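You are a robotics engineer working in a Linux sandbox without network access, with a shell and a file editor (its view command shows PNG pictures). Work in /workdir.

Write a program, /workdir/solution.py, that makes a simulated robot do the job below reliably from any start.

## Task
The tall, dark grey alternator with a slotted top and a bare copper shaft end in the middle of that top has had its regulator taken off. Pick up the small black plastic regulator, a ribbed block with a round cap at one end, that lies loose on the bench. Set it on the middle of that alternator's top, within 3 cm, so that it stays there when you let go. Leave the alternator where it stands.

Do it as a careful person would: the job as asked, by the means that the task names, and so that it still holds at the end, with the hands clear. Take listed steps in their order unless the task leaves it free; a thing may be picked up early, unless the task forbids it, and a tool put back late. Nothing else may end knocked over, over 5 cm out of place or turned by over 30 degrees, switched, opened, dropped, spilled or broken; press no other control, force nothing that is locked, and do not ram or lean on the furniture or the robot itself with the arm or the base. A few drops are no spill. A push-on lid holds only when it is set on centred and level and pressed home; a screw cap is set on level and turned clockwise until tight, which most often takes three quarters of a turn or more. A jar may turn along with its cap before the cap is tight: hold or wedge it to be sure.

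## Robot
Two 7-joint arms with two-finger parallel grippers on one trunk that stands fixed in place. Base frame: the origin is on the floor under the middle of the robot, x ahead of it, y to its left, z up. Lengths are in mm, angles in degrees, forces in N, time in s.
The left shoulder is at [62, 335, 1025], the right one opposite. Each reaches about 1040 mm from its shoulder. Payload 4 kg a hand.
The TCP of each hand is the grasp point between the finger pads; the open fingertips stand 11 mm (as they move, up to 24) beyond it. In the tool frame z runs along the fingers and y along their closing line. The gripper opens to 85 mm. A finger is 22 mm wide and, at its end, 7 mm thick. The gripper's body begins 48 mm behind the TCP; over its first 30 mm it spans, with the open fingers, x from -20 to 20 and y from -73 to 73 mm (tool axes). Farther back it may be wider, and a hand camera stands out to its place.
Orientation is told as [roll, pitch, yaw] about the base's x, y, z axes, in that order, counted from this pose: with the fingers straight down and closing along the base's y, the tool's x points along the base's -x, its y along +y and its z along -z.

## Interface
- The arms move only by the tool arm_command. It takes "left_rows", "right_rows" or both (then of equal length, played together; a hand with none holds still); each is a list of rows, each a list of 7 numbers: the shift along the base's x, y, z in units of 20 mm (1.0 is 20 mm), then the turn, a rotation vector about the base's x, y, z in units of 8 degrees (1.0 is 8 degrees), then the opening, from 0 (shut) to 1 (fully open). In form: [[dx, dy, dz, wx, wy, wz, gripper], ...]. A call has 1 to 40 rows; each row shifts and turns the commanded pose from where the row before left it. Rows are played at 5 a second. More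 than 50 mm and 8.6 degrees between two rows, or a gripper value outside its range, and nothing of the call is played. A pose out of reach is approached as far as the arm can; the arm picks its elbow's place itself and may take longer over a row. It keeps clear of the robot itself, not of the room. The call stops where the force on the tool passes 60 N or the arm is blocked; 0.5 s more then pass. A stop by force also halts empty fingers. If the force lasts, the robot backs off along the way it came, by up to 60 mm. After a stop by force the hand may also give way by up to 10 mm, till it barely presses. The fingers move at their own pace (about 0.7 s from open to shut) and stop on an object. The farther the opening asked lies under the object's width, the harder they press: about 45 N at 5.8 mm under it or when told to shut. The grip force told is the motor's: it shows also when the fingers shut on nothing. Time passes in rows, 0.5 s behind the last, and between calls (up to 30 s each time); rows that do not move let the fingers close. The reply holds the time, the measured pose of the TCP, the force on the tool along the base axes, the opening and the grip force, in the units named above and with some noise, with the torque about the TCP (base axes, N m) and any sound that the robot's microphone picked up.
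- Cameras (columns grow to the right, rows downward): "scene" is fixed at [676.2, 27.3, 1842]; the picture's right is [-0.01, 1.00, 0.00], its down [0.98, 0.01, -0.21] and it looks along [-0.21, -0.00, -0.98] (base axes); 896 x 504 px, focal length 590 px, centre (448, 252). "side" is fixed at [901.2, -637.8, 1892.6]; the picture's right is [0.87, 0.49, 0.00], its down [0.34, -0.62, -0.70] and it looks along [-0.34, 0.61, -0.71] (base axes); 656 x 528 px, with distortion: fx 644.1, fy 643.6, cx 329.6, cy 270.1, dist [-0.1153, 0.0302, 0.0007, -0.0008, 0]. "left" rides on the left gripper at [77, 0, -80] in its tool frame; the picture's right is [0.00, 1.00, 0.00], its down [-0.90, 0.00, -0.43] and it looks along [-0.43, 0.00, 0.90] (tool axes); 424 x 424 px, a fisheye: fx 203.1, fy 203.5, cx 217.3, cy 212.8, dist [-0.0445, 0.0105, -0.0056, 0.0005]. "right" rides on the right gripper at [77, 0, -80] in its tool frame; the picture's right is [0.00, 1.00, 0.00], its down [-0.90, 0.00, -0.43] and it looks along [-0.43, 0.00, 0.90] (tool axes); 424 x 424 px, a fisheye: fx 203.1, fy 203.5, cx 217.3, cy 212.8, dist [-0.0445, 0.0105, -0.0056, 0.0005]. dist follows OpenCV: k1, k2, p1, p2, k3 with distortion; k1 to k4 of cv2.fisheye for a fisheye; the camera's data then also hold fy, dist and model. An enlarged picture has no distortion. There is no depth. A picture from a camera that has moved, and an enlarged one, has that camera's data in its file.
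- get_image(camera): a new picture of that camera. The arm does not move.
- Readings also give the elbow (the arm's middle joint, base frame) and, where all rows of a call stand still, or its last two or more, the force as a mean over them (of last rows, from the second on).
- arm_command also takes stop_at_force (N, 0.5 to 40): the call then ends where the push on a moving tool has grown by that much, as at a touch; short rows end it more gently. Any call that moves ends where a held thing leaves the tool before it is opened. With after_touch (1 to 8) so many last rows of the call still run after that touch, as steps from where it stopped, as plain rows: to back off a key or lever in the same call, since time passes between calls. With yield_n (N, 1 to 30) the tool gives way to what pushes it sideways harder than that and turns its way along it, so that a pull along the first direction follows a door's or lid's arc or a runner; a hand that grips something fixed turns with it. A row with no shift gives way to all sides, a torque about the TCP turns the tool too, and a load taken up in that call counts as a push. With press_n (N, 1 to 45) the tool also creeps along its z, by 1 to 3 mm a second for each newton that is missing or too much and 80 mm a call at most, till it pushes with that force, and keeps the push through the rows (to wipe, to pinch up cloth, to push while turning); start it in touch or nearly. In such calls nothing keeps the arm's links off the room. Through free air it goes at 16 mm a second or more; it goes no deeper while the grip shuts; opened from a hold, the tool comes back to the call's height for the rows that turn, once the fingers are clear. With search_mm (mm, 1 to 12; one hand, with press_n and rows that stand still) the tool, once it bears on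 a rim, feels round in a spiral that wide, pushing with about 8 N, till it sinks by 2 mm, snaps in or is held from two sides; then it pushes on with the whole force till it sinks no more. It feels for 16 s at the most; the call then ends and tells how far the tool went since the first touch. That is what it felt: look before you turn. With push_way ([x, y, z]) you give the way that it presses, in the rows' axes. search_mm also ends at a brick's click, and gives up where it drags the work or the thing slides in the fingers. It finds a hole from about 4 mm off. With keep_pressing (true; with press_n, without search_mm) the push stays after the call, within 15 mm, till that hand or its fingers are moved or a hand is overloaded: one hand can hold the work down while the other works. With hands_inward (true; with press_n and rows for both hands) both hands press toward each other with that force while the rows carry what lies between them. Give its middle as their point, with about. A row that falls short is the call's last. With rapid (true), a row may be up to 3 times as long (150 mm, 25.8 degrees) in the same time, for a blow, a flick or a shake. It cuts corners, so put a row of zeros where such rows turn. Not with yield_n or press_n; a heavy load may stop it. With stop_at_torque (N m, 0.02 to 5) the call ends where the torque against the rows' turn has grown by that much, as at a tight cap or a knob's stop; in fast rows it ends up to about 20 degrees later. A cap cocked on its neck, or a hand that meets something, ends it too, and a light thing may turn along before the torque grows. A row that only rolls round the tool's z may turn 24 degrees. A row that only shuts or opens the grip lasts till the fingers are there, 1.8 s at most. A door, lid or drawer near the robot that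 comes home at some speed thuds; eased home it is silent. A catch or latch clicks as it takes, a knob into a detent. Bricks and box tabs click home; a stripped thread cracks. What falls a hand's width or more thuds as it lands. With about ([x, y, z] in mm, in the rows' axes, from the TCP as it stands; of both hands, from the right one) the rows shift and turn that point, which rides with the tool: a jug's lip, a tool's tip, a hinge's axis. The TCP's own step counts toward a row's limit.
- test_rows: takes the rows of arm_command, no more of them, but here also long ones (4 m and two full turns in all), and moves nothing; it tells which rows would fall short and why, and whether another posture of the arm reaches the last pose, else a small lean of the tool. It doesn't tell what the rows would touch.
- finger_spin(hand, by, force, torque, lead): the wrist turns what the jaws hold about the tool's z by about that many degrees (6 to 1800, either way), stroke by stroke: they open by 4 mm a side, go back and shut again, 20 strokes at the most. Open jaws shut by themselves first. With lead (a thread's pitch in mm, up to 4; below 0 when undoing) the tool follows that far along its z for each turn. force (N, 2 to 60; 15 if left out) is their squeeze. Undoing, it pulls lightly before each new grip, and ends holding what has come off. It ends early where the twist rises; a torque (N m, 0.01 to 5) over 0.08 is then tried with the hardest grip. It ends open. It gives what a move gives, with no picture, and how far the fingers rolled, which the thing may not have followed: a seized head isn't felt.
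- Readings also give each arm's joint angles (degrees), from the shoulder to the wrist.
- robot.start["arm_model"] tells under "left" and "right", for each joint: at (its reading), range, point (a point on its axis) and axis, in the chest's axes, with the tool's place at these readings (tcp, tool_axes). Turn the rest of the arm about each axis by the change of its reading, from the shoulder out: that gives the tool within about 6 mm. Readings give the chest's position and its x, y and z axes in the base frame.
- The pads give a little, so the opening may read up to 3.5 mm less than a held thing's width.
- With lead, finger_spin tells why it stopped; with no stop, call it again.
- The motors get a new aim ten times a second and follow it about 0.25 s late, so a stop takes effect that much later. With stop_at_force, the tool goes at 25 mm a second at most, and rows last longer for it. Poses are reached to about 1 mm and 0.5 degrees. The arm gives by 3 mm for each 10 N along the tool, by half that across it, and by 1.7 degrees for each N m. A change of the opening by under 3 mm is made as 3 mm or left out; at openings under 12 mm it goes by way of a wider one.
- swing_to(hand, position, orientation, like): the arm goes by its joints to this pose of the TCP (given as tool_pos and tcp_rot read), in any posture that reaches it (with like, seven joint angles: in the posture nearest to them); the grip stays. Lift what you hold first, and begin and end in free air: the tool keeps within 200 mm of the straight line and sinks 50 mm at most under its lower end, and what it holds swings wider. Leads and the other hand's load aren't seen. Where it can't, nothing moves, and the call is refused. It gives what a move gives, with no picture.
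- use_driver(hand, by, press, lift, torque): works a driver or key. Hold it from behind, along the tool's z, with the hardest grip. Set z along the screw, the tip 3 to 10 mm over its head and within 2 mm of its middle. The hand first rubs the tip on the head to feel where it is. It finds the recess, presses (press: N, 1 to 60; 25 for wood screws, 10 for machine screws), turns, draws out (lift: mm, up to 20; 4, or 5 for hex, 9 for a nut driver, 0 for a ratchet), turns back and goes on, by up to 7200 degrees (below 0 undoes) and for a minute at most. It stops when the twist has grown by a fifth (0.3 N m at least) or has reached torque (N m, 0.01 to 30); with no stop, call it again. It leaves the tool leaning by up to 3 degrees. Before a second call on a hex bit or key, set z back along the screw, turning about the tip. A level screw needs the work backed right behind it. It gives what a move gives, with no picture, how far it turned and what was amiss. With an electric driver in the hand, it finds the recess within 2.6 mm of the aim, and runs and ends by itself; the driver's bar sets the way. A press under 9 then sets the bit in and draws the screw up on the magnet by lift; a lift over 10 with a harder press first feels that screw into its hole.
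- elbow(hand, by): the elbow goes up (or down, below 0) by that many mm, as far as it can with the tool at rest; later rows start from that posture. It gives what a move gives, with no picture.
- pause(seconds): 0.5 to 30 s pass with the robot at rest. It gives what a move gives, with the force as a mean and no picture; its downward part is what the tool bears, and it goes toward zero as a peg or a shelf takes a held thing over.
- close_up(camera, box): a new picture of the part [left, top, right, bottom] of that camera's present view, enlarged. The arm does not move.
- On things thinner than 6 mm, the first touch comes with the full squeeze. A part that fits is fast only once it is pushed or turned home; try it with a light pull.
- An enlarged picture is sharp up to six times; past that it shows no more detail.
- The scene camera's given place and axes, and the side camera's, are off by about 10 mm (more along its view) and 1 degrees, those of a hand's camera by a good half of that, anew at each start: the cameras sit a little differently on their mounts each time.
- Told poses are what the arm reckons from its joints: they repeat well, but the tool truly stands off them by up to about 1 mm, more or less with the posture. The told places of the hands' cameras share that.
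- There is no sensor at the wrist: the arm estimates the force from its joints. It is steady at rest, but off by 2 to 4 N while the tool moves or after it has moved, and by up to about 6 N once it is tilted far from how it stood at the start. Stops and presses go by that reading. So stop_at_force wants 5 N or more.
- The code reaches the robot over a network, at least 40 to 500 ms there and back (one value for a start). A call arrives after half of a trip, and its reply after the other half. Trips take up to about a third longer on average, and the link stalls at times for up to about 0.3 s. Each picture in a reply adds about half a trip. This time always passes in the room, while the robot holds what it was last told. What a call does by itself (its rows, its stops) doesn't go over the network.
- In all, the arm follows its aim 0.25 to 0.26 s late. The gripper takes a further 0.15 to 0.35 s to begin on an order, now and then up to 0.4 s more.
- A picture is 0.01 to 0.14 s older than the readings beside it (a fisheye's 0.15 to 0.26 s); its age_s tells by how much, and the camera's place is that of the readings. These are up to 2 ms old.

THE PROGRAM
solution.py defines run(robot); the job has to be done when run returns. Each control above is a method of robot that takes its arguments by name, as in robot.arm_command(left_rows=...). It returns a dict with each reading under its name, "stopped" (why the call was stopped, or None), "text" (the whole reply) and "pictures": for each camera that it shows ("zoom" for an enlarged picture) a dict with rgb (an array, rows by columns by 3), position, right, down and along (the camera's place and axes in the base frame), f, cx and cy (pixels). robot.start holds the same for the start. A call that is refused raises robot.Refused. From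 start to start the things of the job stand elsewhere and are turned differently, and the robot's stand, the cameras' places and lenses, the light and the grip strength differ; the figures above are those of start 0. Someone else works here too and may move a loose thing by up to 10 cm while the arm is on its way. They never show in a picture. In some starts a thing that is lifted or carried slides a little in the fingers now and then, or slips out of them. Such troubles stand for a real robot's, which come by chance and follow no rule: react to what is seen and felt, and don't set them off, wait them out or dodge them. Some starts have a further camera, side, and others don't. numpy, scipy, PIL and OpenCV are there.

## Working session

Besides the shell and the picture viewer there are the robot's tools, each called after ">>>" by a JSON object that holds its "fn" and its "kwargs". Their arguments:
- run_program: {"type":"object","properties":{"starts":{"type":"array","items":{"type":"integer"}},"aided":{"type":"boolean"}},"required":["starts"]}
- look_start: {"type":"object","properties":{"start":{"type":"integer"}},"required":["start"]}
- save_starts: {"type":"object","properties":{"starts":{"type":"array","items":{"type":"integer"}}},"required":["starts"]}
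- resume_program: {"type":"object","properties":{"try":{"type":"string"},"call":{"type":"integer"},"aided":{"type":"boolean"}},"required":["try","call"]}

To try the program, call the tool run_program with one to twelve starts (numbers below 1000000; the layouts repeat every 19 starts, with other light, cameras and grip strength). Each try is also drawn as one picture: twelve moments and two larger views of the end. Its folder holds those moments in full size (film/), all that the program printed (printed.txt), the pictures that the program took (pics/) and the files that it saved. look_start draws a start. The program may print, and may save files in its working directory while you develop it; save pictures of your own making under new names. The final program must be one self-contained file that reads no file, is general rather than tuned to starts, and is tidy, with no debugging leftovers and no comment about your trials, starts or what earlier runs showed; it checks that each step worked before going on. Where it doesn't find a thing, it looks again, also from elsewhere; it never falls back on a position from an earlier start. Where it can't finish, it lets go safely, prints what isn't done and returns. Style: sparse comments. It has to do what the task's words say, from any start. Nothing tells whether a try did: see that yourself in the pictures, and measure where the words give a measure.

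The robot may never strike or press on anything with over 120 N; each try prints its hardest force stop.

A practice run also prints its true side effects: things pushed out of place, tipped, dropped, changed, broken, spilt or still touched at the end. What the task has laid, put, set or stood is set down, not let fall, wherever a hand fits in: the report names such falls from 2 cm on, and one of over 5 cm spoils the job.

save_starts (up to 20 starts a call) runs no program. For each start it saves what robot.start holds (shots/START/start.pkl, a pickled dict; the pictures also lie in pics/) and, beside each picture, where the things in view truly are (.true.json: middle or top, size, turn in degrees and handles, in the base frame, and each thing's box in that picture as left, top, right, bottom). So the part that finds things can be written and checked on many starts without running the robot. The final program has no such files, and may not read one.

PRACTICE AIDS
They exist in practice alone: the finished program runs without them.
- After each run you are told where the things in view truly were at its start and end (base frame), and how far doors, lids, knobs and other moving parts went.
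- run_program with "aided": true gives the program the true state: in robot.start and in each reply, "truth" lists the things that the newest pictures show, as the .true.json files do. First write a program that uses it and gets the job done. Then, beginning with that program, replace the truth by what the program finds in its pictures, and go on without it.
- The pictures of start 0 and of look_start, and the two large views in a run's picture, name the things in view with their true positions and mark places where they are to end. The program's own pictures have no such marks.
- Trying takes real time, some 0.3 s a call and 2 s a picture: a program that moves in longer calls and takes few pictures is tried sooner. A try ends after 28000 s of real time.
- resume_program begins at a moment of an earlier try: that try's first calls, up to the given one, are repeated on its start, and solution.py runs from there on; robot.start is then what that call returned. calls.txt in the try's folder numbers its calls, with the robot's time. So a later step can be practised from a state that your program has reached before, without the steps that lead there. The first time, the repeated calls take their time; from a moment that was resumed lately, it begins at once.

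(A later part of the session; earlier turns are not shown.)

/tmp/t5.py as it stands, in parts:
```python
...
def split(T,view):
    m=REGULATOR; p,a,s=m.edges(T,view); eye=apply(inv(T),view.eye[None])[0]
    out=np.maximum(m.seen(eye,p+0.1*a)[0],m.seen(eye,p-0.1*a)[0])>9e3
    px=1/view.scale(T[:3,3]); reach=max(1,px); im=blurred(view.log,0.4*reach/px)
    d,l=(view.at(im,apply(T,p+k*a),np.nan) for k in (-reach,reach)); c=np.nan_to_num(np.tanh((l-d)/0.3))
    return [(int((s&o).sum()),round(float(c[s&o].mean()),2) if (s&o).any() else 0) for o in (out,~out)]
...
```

>>> {"fn": "run_program", "kwargs": {"starts": [109,110,111,112,113,114]}}

```text
start 109: the program ran to its end; ended at 374 s after 136 calls; force stops 0; side effects: none; picture: runs/048_start109/film.png
truly, at the start (base frame, mm): spare regulator middle [879.0, 138.0, 894.0], turned 180.0 degrees; dirty alternator middle [725.0, -108.0, 956.0], turned -78.0 degrees; red test probe middle [634.0, 1.0, 885.0], turned -22.0 degrees
truly, at the end (base frame, mm): spare regulator middle [728.0, -109.0, 1037.0], turned -170.0 degrees; dirty alternator middle [725.0, -108.0, 956.0], turned -78.0 degrees; wrench socket middle [837.0, 113.0, 1070.0], turned to 0.0 degrees (shut 0.0, open 360.0); cordless impact wrench middle [869.0, -7.0, 1013.0], turned 105.0 degrees; red test probe middle [634.0, 1.0, 885.0], turned -22.0 degrees; black test probe middle [669.0, -61.0, 885.0], turned -26.0 degrees; multimeter dial middle [753.0, 162.0, 915.0], turned to 0.0 degrees (shut -100.0, open 100.0); red test lead middle [601.0, 35.0, 831.0]; wrench battery middle [874.0, -23.0, 901.0], turned 105.0 degrees; digital multimeter middle [762.0, 163.0, 901.0], turned -86.0 degrees; vented cover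 middle [839.0, -155.0, 891.0], turned -82.0 degrees; small nut middle [854.0, -90.0, 882.0], turned -90.0 degrees; black test lead middle [601.0, 4.0, 806.0]; flat bit middle [702.0, 246.0, 890.0], turned -113.0 degrees; red spray button middle [827.0, 334.0, 1079.0], slid to -0.0 (shut 0.0, open 2.0); cross bit middle [663.0, 260.0, 890.0], turned -103.0 degrees
truly, parts that move: wrench socket turns from 0 (shut) to 360 (open) degrees: 0 at the start, 0 to 0 on the way, 0 at the end; wrench trigger slides from 0 (shut) to 7 (open) mm: -0 at the start, -0 to -0 on the way, -0 at the end; multimeter dial turns from -100 (shut) to 100 (open) degrees: 0 at the start, 0 to 0 on the way, 0 at the end; red spray button slides from 0 (shut) to 2 (open) mm: -0 at the start, -0 to -0 on the way, -0 at the end; red tin lid turns from 0 (shut) to 180 (open) degrees: 180 at the start, 180 to 180 on the way, 180 at the end; battery release button slides from 0 (shut) to 2 (open) mm: -0 at the start, -0 to -0 on the way, -0 at the end
Not yet: the regulator is no longer where it was.
Done: the regulator rests on the alternator, 2 mm from the middle.

start 110: the program ran to its end; ended at 207 s after 77 calls; force stops 0; side effects: none; picture: runs/048_start110/film.png
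truly, at the start (base frame, mm): spare regulator middle [663.0, 164.0, 894.0], turned -94.0 degrees; dirty alternator middle [625.0, -8.0, 956.0], turned -78.0 degrees; red test probe middle [534.0, 101.0, 885.0], turned -22.0 degrees; cross bit middle [563.0, 360.0, 890.0], turned -103.0 degrees; wrench socket middle [737.0, 213.0, 1070.0], turned to 0.0 degrees (shut 0.0, open 360.0); cross bit middle [563.0, 374.0, 890.0], turned -105.0 degrees; red tool tin middle [571.0, 362.0, 892.0], turned -19.0 degrees; black test probe middle [569.0, 39.0, 885.0], turned -26.0 degrees; multimeter dial middle [653.0, 262.0, 915.0], turned to 0.0 degrees (shut -100.0, open 100.0); flat bit middle [602.0, 346.0, 890.0], turned -114.0 degrees; flat bit middle [601.0, 357.0, 890.0], turned -117.0 degrees; red test lead middle [502.0, 135.0, 831.0]; red tin lid middle [591.0, 419.0, 892.0], turned to 180.0 degrees (shut 0.0, open 180.0); yellow hold button middle [678.0, 284.0, 912.0], slid to -0.0 (shut 0.0, open 2.0); digital multimeter middle [662.0, 263.0, 901.0], turned -86.0 degrees; red spray button middle [727.0, 434.0, 1079.0], slid to -0.0 (shut 0.0, open 2.0)
truly, at the end (base frame, mm): spare regulator middle [630.0, -7.0, 1037.0], turned -83.0 degrees; dirty alternator middle [625.0, -8.0, 956.0], turned -78.0 degrees; cordless impact wrench middle [770.0, 93.0, 1013.0], turned 105.0 degrees; wrench socket middle [737.0, 213.0, 1070.0], turned to 0.0 degrees (shut 0.0, open 360.0); black test probe middle [569.0, 39.0, 885.0], turned -26.0 degrees; red test probe middle [534.0, 101.0, 885.0], turned -22.0 degrees; battery release button middle [761.0, 124.0, 914.0], slid to -0.0 (shut 0.0, open 2.0); wrench battery middle [774.0, 76.0, 901.0], turned 105.0 degrees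; multimeter dial middle [653.0, 262.0, 915.0], turned to 0.0 degrees (shut -100.0, open 100.0); vented cover middle [739.0, -55.0, 891.0], turned -82.0 degrees; small nut middle [754.0, 10.0, 882.0], turned -90.0 degrees; yellow hold button middle [678.0, 284.0, 912.0], slid to -0.0 (shut 0.0, open 2.0); digital multimeter middle [662.0, 263.0, 901.0], turned -86.0 degrees; claw rotor middle [901.0, 7.0, 944.0], turned -120.0 degrees; red test lead middle [502.0, 135.0, 831.0]; red spray button middle [727.0, 434.0, 1079.0], slid to -0.0 (shut 0.0, open 2.0)
truly, parts that move: wrench socket turns from 0 (shut) to 360 (open) degrees: 0 at the start, 0 to 0 on the way, 0 at the end; multimeter dial turns from -100 (shut) to 100 (open) degrees: 0 at the start, 0 to 0 on the way, 0 at the end; red tin lid turns from 0 (shut) to 180 (open) degrees: 180 at the start, 180 to 180 on the way, 180 at the end; yellow hold button slides from 0 (shut) to 2 (open) mm: -0 at the start, -0 to -0 on the way, -0 at the end; red spray button slides from 0 (shut) to 2 (open) mm: -0 at the start, -0 to -0 on the way, -0 at the end; wrench trigger slides from 0 (shut) to 7 (open) mm: -0 at the start, -0 to -0 on the way, -0 at the end; battery release button slides from 0 (shut) to 2 (open) mm: -0 at the start, -0 to -0 on the way, -0 at the end
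Done: the regulator rests on the alternator, 4 mm from the middle.

start 111: the program ran to its end; ended at 219 s after 80 calls; force stops 0; side effects: none; picture: runs/048_start111/film.png
truly, at the start (base frame, mm): spare regulator middle [709.0, 107.0, 894.0], turned -74.0 degrees; dirty alternator middle [675.0, -58.0, 956.0], turned -78.0 degrees; red test probe middle [584.0, 51.0, 885.0], turned -22.0 degrees; red test lead middle [551.0, 85.0, 831.0]; cross bit middle [613.0, 310.0, 890.0], turned -103.0 degrees
truly, at the end (base frame, mm): spare regulator middle [679.0, -57.0, 1037.0], turned -83.0 degrees; dirty alternator middle [675.0, -58.0, 956.0], turned -78.0 degrees; cordless impact wrench middle [819.0, 43.0, 1013.0], turned 105.0 degrees; wrench socket middle [787.0, 163.0, 1070.0], turned to 0.0 degrees (shut 0.0, open 360.0); black test probe middle [619.0, -11.0, 885.0], turned -26.0 degrees; red test probe middle [584.0, 51.0, 885.0], turned -22.0 degrees; vented cover middle [789.0, -105.0, 891.0], turned -82.0 degrees; battery release button middle [811.0, 74.0, 914.0], slid to -0.0 (shut 0.0, open 2.0); wrench battery middle [824.0, 26.0, 901.0], turned 105.0 degrees; small nut middle [804.0, -40.0, 882.0], turned -90.0 degrees; multimeter dial middle [703.0, 212.0, 915.0], turned to 0.0 degrees (shut -100.0, open 100.0); red test lead middle [551.0, 85.0, 831.0]; digital multimeter middle [712.0, 213.0, 901.0], turned -86.0 degrees; yellow hold button middle [728.0, 234.0, 912.0], slid to -0.0 (shut 0.0, open 2.0); claw rotor middle [951.0, -43.0, 944.0], turned -120.0 degrees; black test lead middle [551.0, 54.0, 806.0]
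truly, parts that move: wrench trigger slides from 0 (shut) to 7 (open) mm: -0 at the start, -0 to -0 on the way, -0 at the end; wrench socket turns from 0 (shut) to 360 (open) degrees: 0 at the start, 0 to 0 on the way, 0 at the end; battery release button slides from 0 (shut) to 2 (open) mm: -0 at the start, -0 to -0 on the way, -0 at the end; multimeter dial turns from -100 (shut) to 100 (open) degrees: 0 at the start, 0 to 0 on the way, 0 at the end; yellow hold button slides from 0 (shut) to 2 (open) mm: -0 at the start, -0 to -0 on the way, -0 at the end; red spray button slides from 0 (shut) to 2 (open) mm: -0 at the start, -0 to -0 on the way, -0 at the end; red tin lid turns from 0 (shut) to 180 (open) degrees: 180 at the start, 180 to 180 on the way, 180 at the end
Done: the regulator rests on the alternator, 4 mm from the middle.

start 112: the program ran to its end; ended at 202 s after 79 calls; force stops 0; side effects: none; picture: runs/048_start112/film.png
truly, at the start (base frame, mm): spare regulator middle [708.0, 111.0, 894.0], turned -105.0 degrees; dirty alternator middle [675.0, -58.0, 956.0], turned -78.0 degrees; red test probe middle [584.0, 51.0, 885.0], turned -22.0 degrees; red test lead middle [551.0, 85.0, 831.0]; cross bit middle [613.0, 310.0, 890.0], turned -103.0 degrees; cross bit middle [613.0, 324.0, 890.0], turned -105.0 degrees; red tool tin middle [621.0, 312.0, 892.0], turned -19.0 degrees; black test probe middle [619.0, -11.0, 885.0], turned -26.0 degrees; black test lead middle [551.0, 54.0, 806.0]; flat bit middle [652.0, 296.0, 890.0], turned -114.0 degrees
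truly, at the end (base frame, mm): spare regulator middle [679.0, -57.0, 1037.0], turned -82.0 degrees; dirty alternator middle [675.0, -58.0, 956.0], turned -78.0 degrees; cordless impact wrench middle [819.0, 43.0, 1013.0], turned 105.0 degrees; wrench socket middle [787.0, 163.0, 1070.0], turned to 0.0 degrees (shut 0.0, open 360.0); black test probe middle [619.0, -11.0, 885.0], turned -26.0 degrees; red test probe middle [584.0, 51.0, 885.0], turned -22.0 degrees; vented cover middle [789.0, -105.0, 891.0], turned -82.0 degrees; battery release button middle [811.0, 74.0, 914.0], slid to -0.0 (shut 0.0, open 2.0); wrench battery middle [824.0, 26.0, 901.0], turned 105.0 degrees; small nut middle [804.0, -40.0, 882.0], turned -90.0 degrees; multimeter dial middle [703.0, 212.0, 915.0], turned to 0.0 degrees (shut -100.0, open 100.0); red test lead middle [551.0, 85.0, 831.0]; digital multimeter middle [712.0, 213.0, 901.0], turned -86.0 degrees; yellow hold button middle [728.0, 234.0, 912.0], slid to -0.0 (shut 0.0, open 2.0); claw rotor middle [951.0, -43.0, 944.0], turned -120.0 degrees; black test lead middle [551.0, 54.0, 806.0]
truly, parts that move: wrench trigger slides from 0 (shut) to 7 (open) mm: -0 at the start, -0 to -0 on the way, -0 at the end; wrench socket turns from 0 (shut) to 360 (open) degrees: 0 at the start, 0 to 0 on the way, 0 at the end; battery release button slides from 0 (shut) to 2 (open) mm: -0 at the start, -0 to -0 on the way, -0 at the end; multimeter dial turns from -100 (shut) to 100 (open) degrees: 0 at the start, 0 to 0 on the way, 0 at the end; yellow hold button slides from 0 (shut) to 2 (open) mm: -0 at the start, -0 to -0 on the way, -0 at the end; red spray button slides from 0 (shut) to 2 (open) mm: -0 at the start, -0 to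 -0 on the way, -0 at the end; red tin lid turns from 0 (shut) to 180 (open) degrees: 180 at the start, 180 to 180 on the way, 180 at the end
Done: the regulator rests on the alternator, 5 mm from the middle.

start 113: the program ran to its end; ended at 266 s after 90 calls; force stops 0; side effects: none; picture: runs/048_start113/film.png
truly, at the start (base frame, mm): spare regulator middle [766.0, 129.0, 894.0], turned 89.0 degrees; dirty alternator middle [625.0, -58.0, 956.0], turned -78.0 degrees; red test probe middle [534.0, 51.0, 885.0], turned -22.0 degrees; red test lead middle [501.0, 85.0, 831.0]; black test probe middle [569.0, -11.0, 885.0], turned -26.0 degrees; cross bit middle [563.0, 310.0, 890.0], turned -103.0 degrees; cross bit middle [563.0, 324.0, 890.0], turned -105.0 degrees; red tool tin middle [571.0, 312.0, 892.0], turned -19.0 degrees; wrench socket middle [737.0, 163.0, 1070.0], turned to 0.0 degrees (shut 0.0, open 360.0); multimeter dial middle [653.0, 212.0, 915.0], turned to 0.0 degrees (shut -100.0, open 100.0); flat bit middle [602.0, 296.0, 890.0], turned -114.0 degrees; hand impact driver middle [609.0, -314.0, 895.0], turned -75.0 degrees; black test lead middle [501.0, 54.0, 806.0]; flat bit middle [601.0, 307.0, 890.0], turned -117.0 degrees; digital multimeter middle [662.0, 213.0, 901.0], turned -86.0 degrees; yellow hold button middle [678.0, 234.0, 912.0], slid to -0.0 (shut 0.0, open 2.0)
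truly, at the end (base frame, mm): spare regulator middle [625.0, -58.0, 1037.0], turned 77.0 degrees; dirty alternator middle [625.0, -58.0, 956.0], turned -78.0 degrees; cordless impact wrench middle [769.0, 43.0, 1013.0], turned 105.0 degrees; wrench socket middle [737.0, 163.0, 1070.0], turned to 0.0 degrees (shut 0.0, open 360.0); black test probe middle [569.0, -11.0, 885.0], turned -26.0 degrees; battery release button middle [761.0, 74.0, 914.0], slid to -0.0 (shut 0.0, open 2.0); vented cover middle [739.0, -105.0, 891.0], turned -82.0 degrees; wrench battery middle [774.0, 26.0, 901.0], turned 105.0 degrees; red test probe middle [534.0, 51.0, 885.0], turned -22.0 degrees; small nut middle [754.0, -40.0, 882.0], turned -90.0 degrees; claw rotor middle [901.0, -43.0, 944.0], turned -120.0 degrees; multimeter dial middle [653.0, 212.0, 915.0], turned to 0.0 degrees (shut -100.0, open 100.0); plain cover middle [842.0, -166.0, 898.0], turned -89.0 degrees; digital multimeter middle [662.0, 213.0, 901.0], turned -86.0 degrees; front housing middle [878.0, -15.0, 900.0], turned -90.0 degrees; yellow hold button middle [678.0, 234.0, 912.0], slid to -0.0 (shut 0.0, open 2.0)
truly, parts that move: wrench socket turns from 0 (shut) to 360 (open) degrees: 0 at the start, 0 to 0 on the way, 0 at the end; multimeter dial turns from -100 (shut) to 100 (open) degrees: 0 at the start, 0 to 0 on the way, 0 at the end; yellow hold button slides from 0 (shut) to 2 (open) mm: -0 at the start, -0 to -0 on the way, -0 at the end; battery release button slides from 0 (shut) to 2 (open) mm: -0 at the start, -0 to -0 on the way, -0 at the end; red spray button slides from 0 (shut) to 2 (open) mm: -0 at the start, -0 to -0 on the way, -0 at the end; red tin lid turns from 0 (shut)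 to 180 (open) degrees: 180 at the start, 180 to 180 on the way, 180 at the end; wrench direction switch slides from -3 (shut) to 3 (open) mm: -3 at the start, -3 to -3 on the way, -3 at the end; wrench trigger slides from 0 (shut) to 7 (open) mm: -0 at the start, -0 to -0 on the way, -0 at the end
Done: the regulator rests on the alternator, 2 mm from the middle.

start 114: the program ran to its end; ended at 234 s after 80 calls; force stops 0; side effects: none; picture: runs/048_start114/film.png
truly, at the start (base frame, mm): spare regulator middle [724.0, 144.0, 894.0], turned 9.0 degrees; dirty alternator middle [675.0, -8.0, 956.0], turned -78.0 degrees; red test probe middle [584.0, 101.0, 885.0], turned -22.0 degrees; black test probe middle [619.0, 39.0, 885.0], turned -26.0 degrees; red test lead middle [552.0, 135.0, 831.0]; hand impact driver middle [659.0, -264.0, 895.0], turned -75.0 degrees; black test lead middle [552.0, 104.0, 806.0]; cross bit middle [613.0, 360.0, 890.0], turned -103.0 degrees
truly, at the end (base frame, mm): spare regulator middle [677.0, -6.0, 1037.0], turned 54.0 degrees; dirty alternator middle [675.0, -8.0, 956.0], turned -78.0 degrees; cordless impact wrench middle [820.0, 93.0, 1013.0], turned 105.0 degrees; wrench socket middle [787.0, 213.0, 1070.0], turned to 0.0 degrees (shut 0.0, open 360.0); black test probe middle [619.0, 39.0, 885.0], turned -26.0 degrees; red test probe middle [584.0, 101.0, 885.0], turned -22.0 degrees; vented cover middle [789.0, -55.0, 891.0], turned -82.0 degrees; small nut middle [804.0, 10.0, 882.0], turned -90.0 degrees; wrench battery middle [824.0, 76.0, 901.0], turned 105.0 degrees; hand impact driver middle [659.0, -264.0, 895.0], turned -75.0 degrees; rear housing middle [835.0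, -228.0, 917.0], turned 98.0 degrees; plain cover middle [893.0, -116.0, 898.0], turned -89.0 degrees; claw rotor middle [951.0, 7.0, 944.0], turned -120.0 degrees; multimeter dial middle [703.0, 262.0, 915.0], turned to 0.0 degrees (shut -100.0, open 100.0); red test lead middle [552.0, 135.0, 831.0]; black test lead middle [552.0, 104.0, 806.0]
truly, parts that move: wrench socket turns from 0 (shut) to 360 (open) degrees: 0 at the start, 0 to 0 on the way, 0 at the end; multimeter dial turns from -100 (shut) to 100 (open) degrees: 0 at the start, 0 to 0 on the way, 0 at the end; wrench trigger slides from 0 (shut) to 7 (open) mm: -0 at the start, -0 to -0 on the way, -0 at the end; yellow hold button slides from 0 (shut) to 2 (open) mm: -0 at the start, -0 to -0 on the way, -0 at the end; red spray button slides from 0 (shut) to 2 (open) mm: -0 at the start, -0 to -0 on the way, -0 at the end; red tin lid turns from 0 (shut) to 180 (open) degrees: 180 at the start, 180 to 180 on the way, 180 at the end; battery release button slides from 0 (shut) to 2 (open) mm: -0 at the start, -0 to -0 on the way, -0 at the end
Done: the regulator rests on the alternator, 3 mm from the middle.
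```

```bash
cd /workdir; md5sum solution.py; sed -n 1,60p solution.py; echo ......; grep -n '#' solution.py | cut -c1-160; echo; grep -n 'open(\|pickle\|truth\|imwrite\|\.save\|np\.load\|print(' solution.py; python3 -m pyflakes solution.py 2>&1 | head
```

```text
88e03d2851c24bb9f437b807bb5668a1  solution.py
"""Sets the loose regulator on the middle of the dark alternator's top.

The hand camera surveys the bench. Its pictures give its own true mounting, a map of
the free space and the places of both parts. Lengths are in mm, angles in degrees.
"""
import functools
import itertools

import cv2
import numpy as np
from scipy import ndimage
from scipy.optimize import least_squares
from scipy.spatial import ConvexHull
from scipy.spatial.transform import Rotation
from scipy.special import softmax

rng = np.random.default_rng(0)
norm = np.linalg.norm
UP = np.array([0.0, 0.0, 1.0])


class Trouble(Exception):
    """A step did not work."""


# Geometry: a pose is a 4 x 4 matrix, or a stack of them.

def unit(v):
    return v / (norm(v, axis=-1, keepdims=True) + 1e-12)


def polar(radius, azimuth, z=0.0):
    a = np.radians(azimuth)
    return np.stack(np.broadcast_arrays(radius * np.cos(a), radius * np.sin(a), z), -1)


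def pose(position=(0, 0, 0), rotvec=(0, 0, 0)):
    position, rotvec = np.broadcast_arrays(np.asarray(position, float), np.asarray(rotvec, float))
    T = np.zeros(position.shape[:-1] + (4, 4))
    T[..., :3, :3] = Rotation.from_rotvec(rotvec.copy(), degrees=True).as_matrix()
    T[..., :3, 3] = position
    T[..., 3, 3] = 1
    return T


def turn(axis, angle):
    return pose(rotvec=np.multiply.outer(angle, np.eye(3)["xyz".index(axis)]))


def frame(position, x, y, z):
    T = pose(position)
    T[:3, :3] = Rotation.from_matrix(np.column_stack([x, y, z])).as_matrix()
    return T


def inv(T):
    return np.linalg.inv(T)


def apply(T, points):
......
26:# Geometry: a pose is a 4 x 4 matrix, or a stack of them.
139:# The hand, in the tool's frame.
168:# Pictures
319:# The room
440:        # Whatever lies under a seen surface is solid, unless the views look through it.
498:# The two parts, and how their edges are fitted to pictures
593:# The regulator's origin is under its middle; y points to the cap.
607:# The alternator's origin is on its shaft end; x points to the middle of the rectifier plate.
622:# Finding the parts
812:# Planning
814:# What the fingers can hold, its axes, its width along x, and the limits of their turn, slant, pitch, shift and rise.
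1047:            # Once the regulator is level, the hand must lean enough to reach the top, and not lie too flat.
1078:# The arm
1183:# The job
1185:# The camera's place and the tool's azimuth, lean and spin.

721:def footprint(T, cell, size=55):
743:        inner = footprint(T, cell)
1420:            print(f"Done: the regulator rests on the alternator, {job.off_middle():.0f} mm from the middle.")
1423:            print(f"Not yet: {trouble}.")
1431:        print(f"The hand is not clear: {trouble}.")
1432:    print("Not done: the regulator is not known to rest on the middle of the alternator.")
python3.13: No module named pyflakes
```

View /workdir/runs/048_start109/film.png

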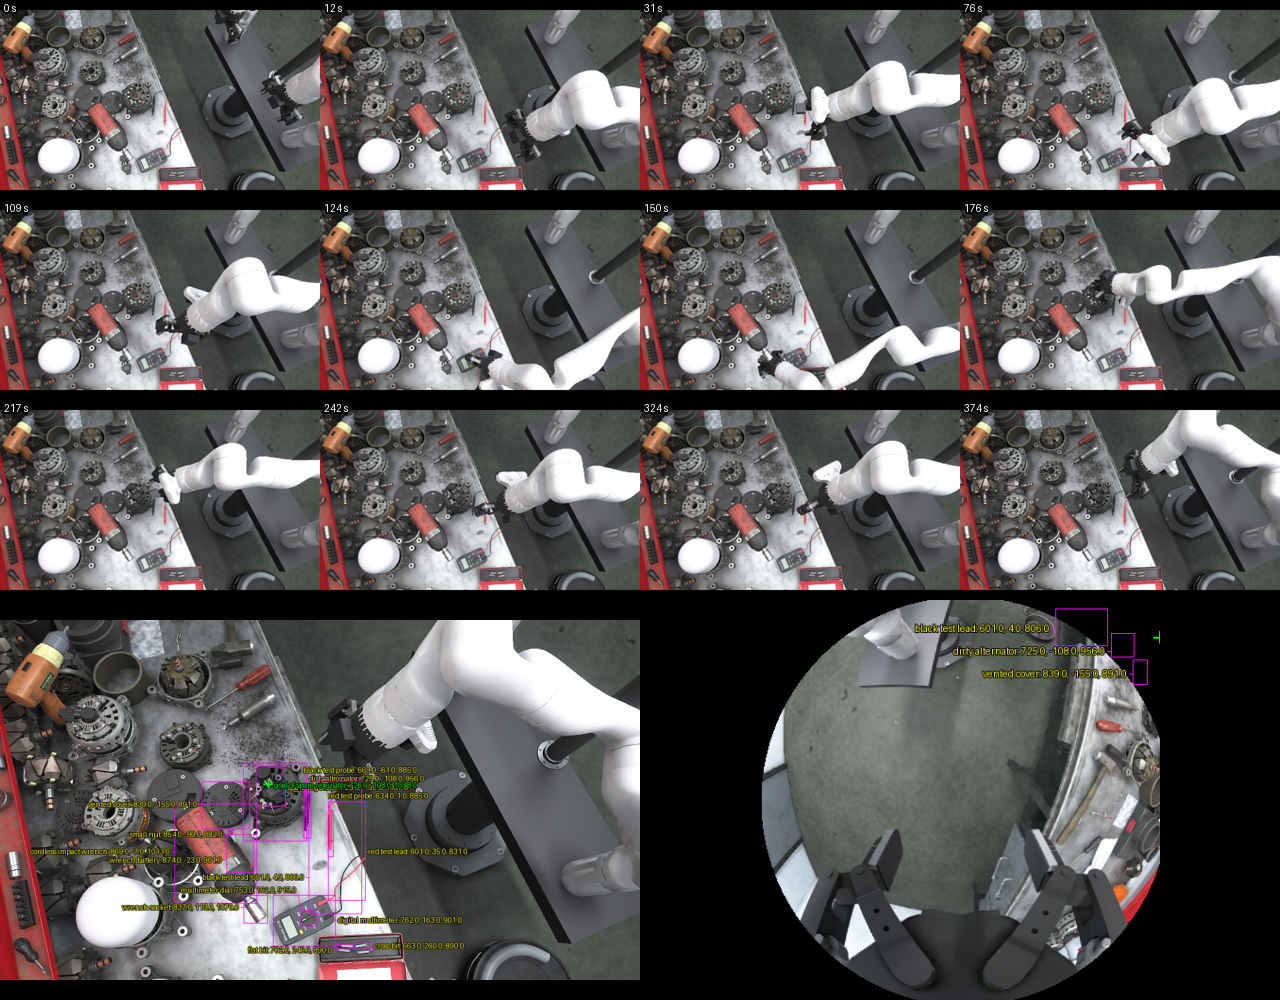

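```bash
cd /workdir; cp "$(ls runs/048_start109/pics/*_zoom.png | sort | tail -1)" /tmp/last_zoom.png; cmp solution.py runs/048_start109/solution.py && cmp solution.py runs/044_start97/solution.py && echo same file
```

```text
same file
```

View /tmp/last_zoom.png

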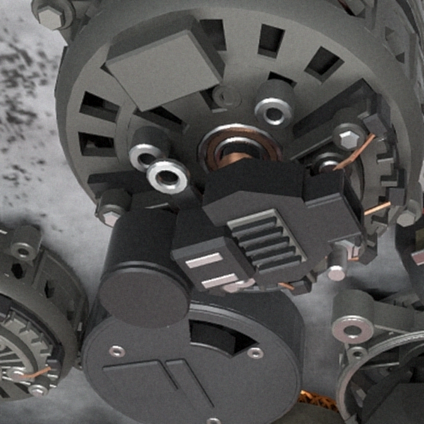

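```bash
cd /workdir; ls runs/048_start109/pics/*_zoom.png | xargs -n1 basename | tr '\n' ' '; echo; grep close_up runs/048_start109/calls.txt | tr '\n' ';'; python3 - <<'E'
import glob
from PIL import Image, ImageDraw
fs=sorted(glob.glob('/workdir/runs/048_start109/pics/*_zoom.png'))[4:]
W=320
im=Image.new('RGB',(W*4,W*((len(fs)+3)//4)))
for i,f in enumerate(fs):
    t=Image.open(f).convert('RGB').resize((W,W)); ImageDraw.Draw(t).text((4,4),f.split('/')[-1],fill='yellow')
    im.paste(t,(W*(i%4),W*(i//4)))
im.save('/tmp/z109.png')
E
```

```text
049_zoom.png 056_zoom.png 069_zoom.png 073_zoom.png 084_zoom.png 086_zoom.png 092_zoom.png 097_zoom.png 147_zoom.png 152_zoom.png 156_zoom.png 159_zoom.png 162_zoom.png 
42 79.4 s close_up;47 90.3 s close_up;56 134.5 s close_up;59 143.3 s close_up;67 179.1 s close_up;69 185.8 s close_up;74 194.3 s close_up;78 206.4 s close_up;123 303.0 s close_up;127 326.8 s close_up;131 334.8 s close_up;133 366.0 s close_up;136 374.2 s close_up;
```

View /tmp/z109.png

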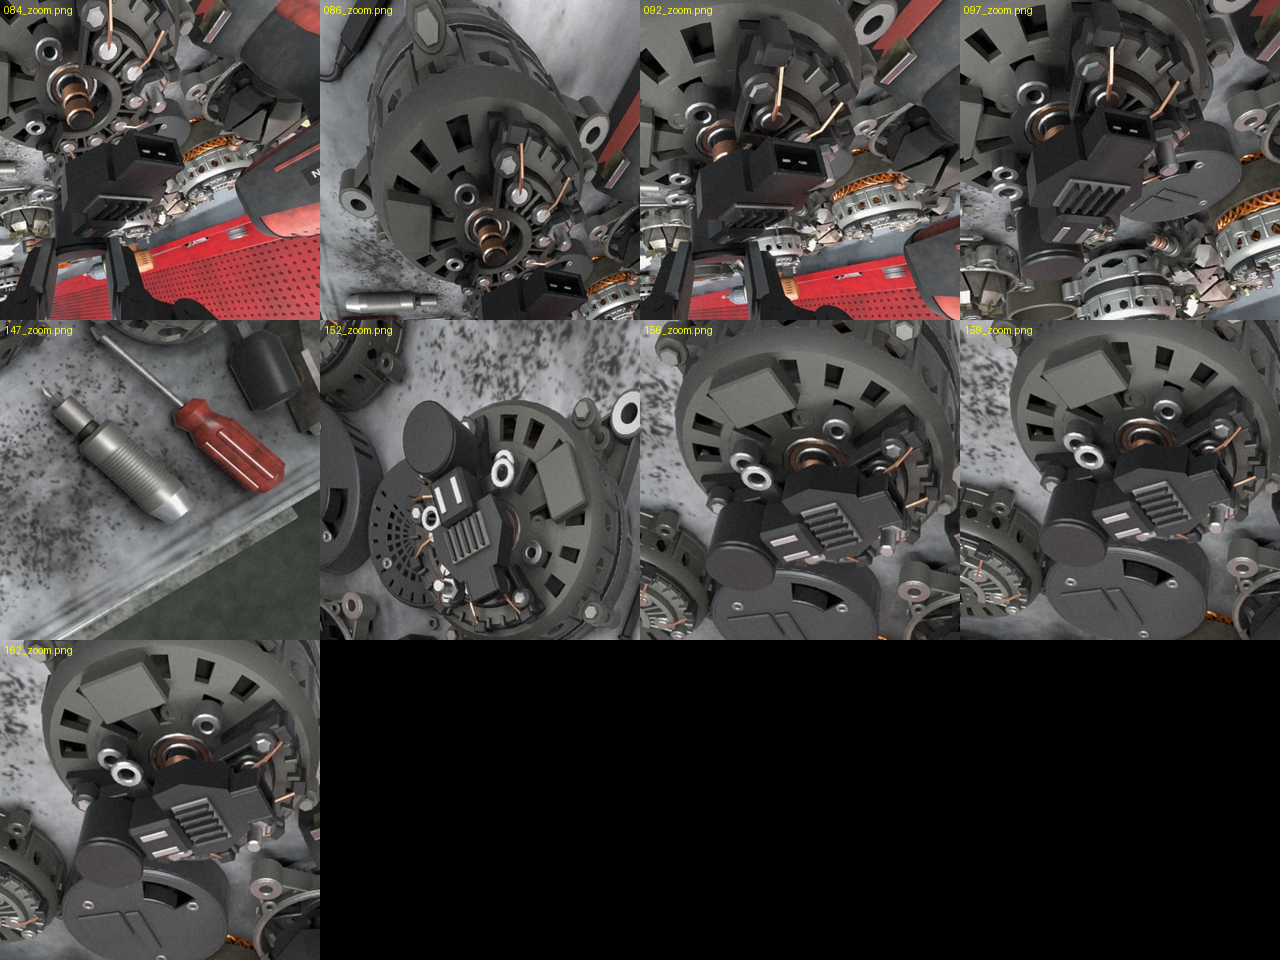

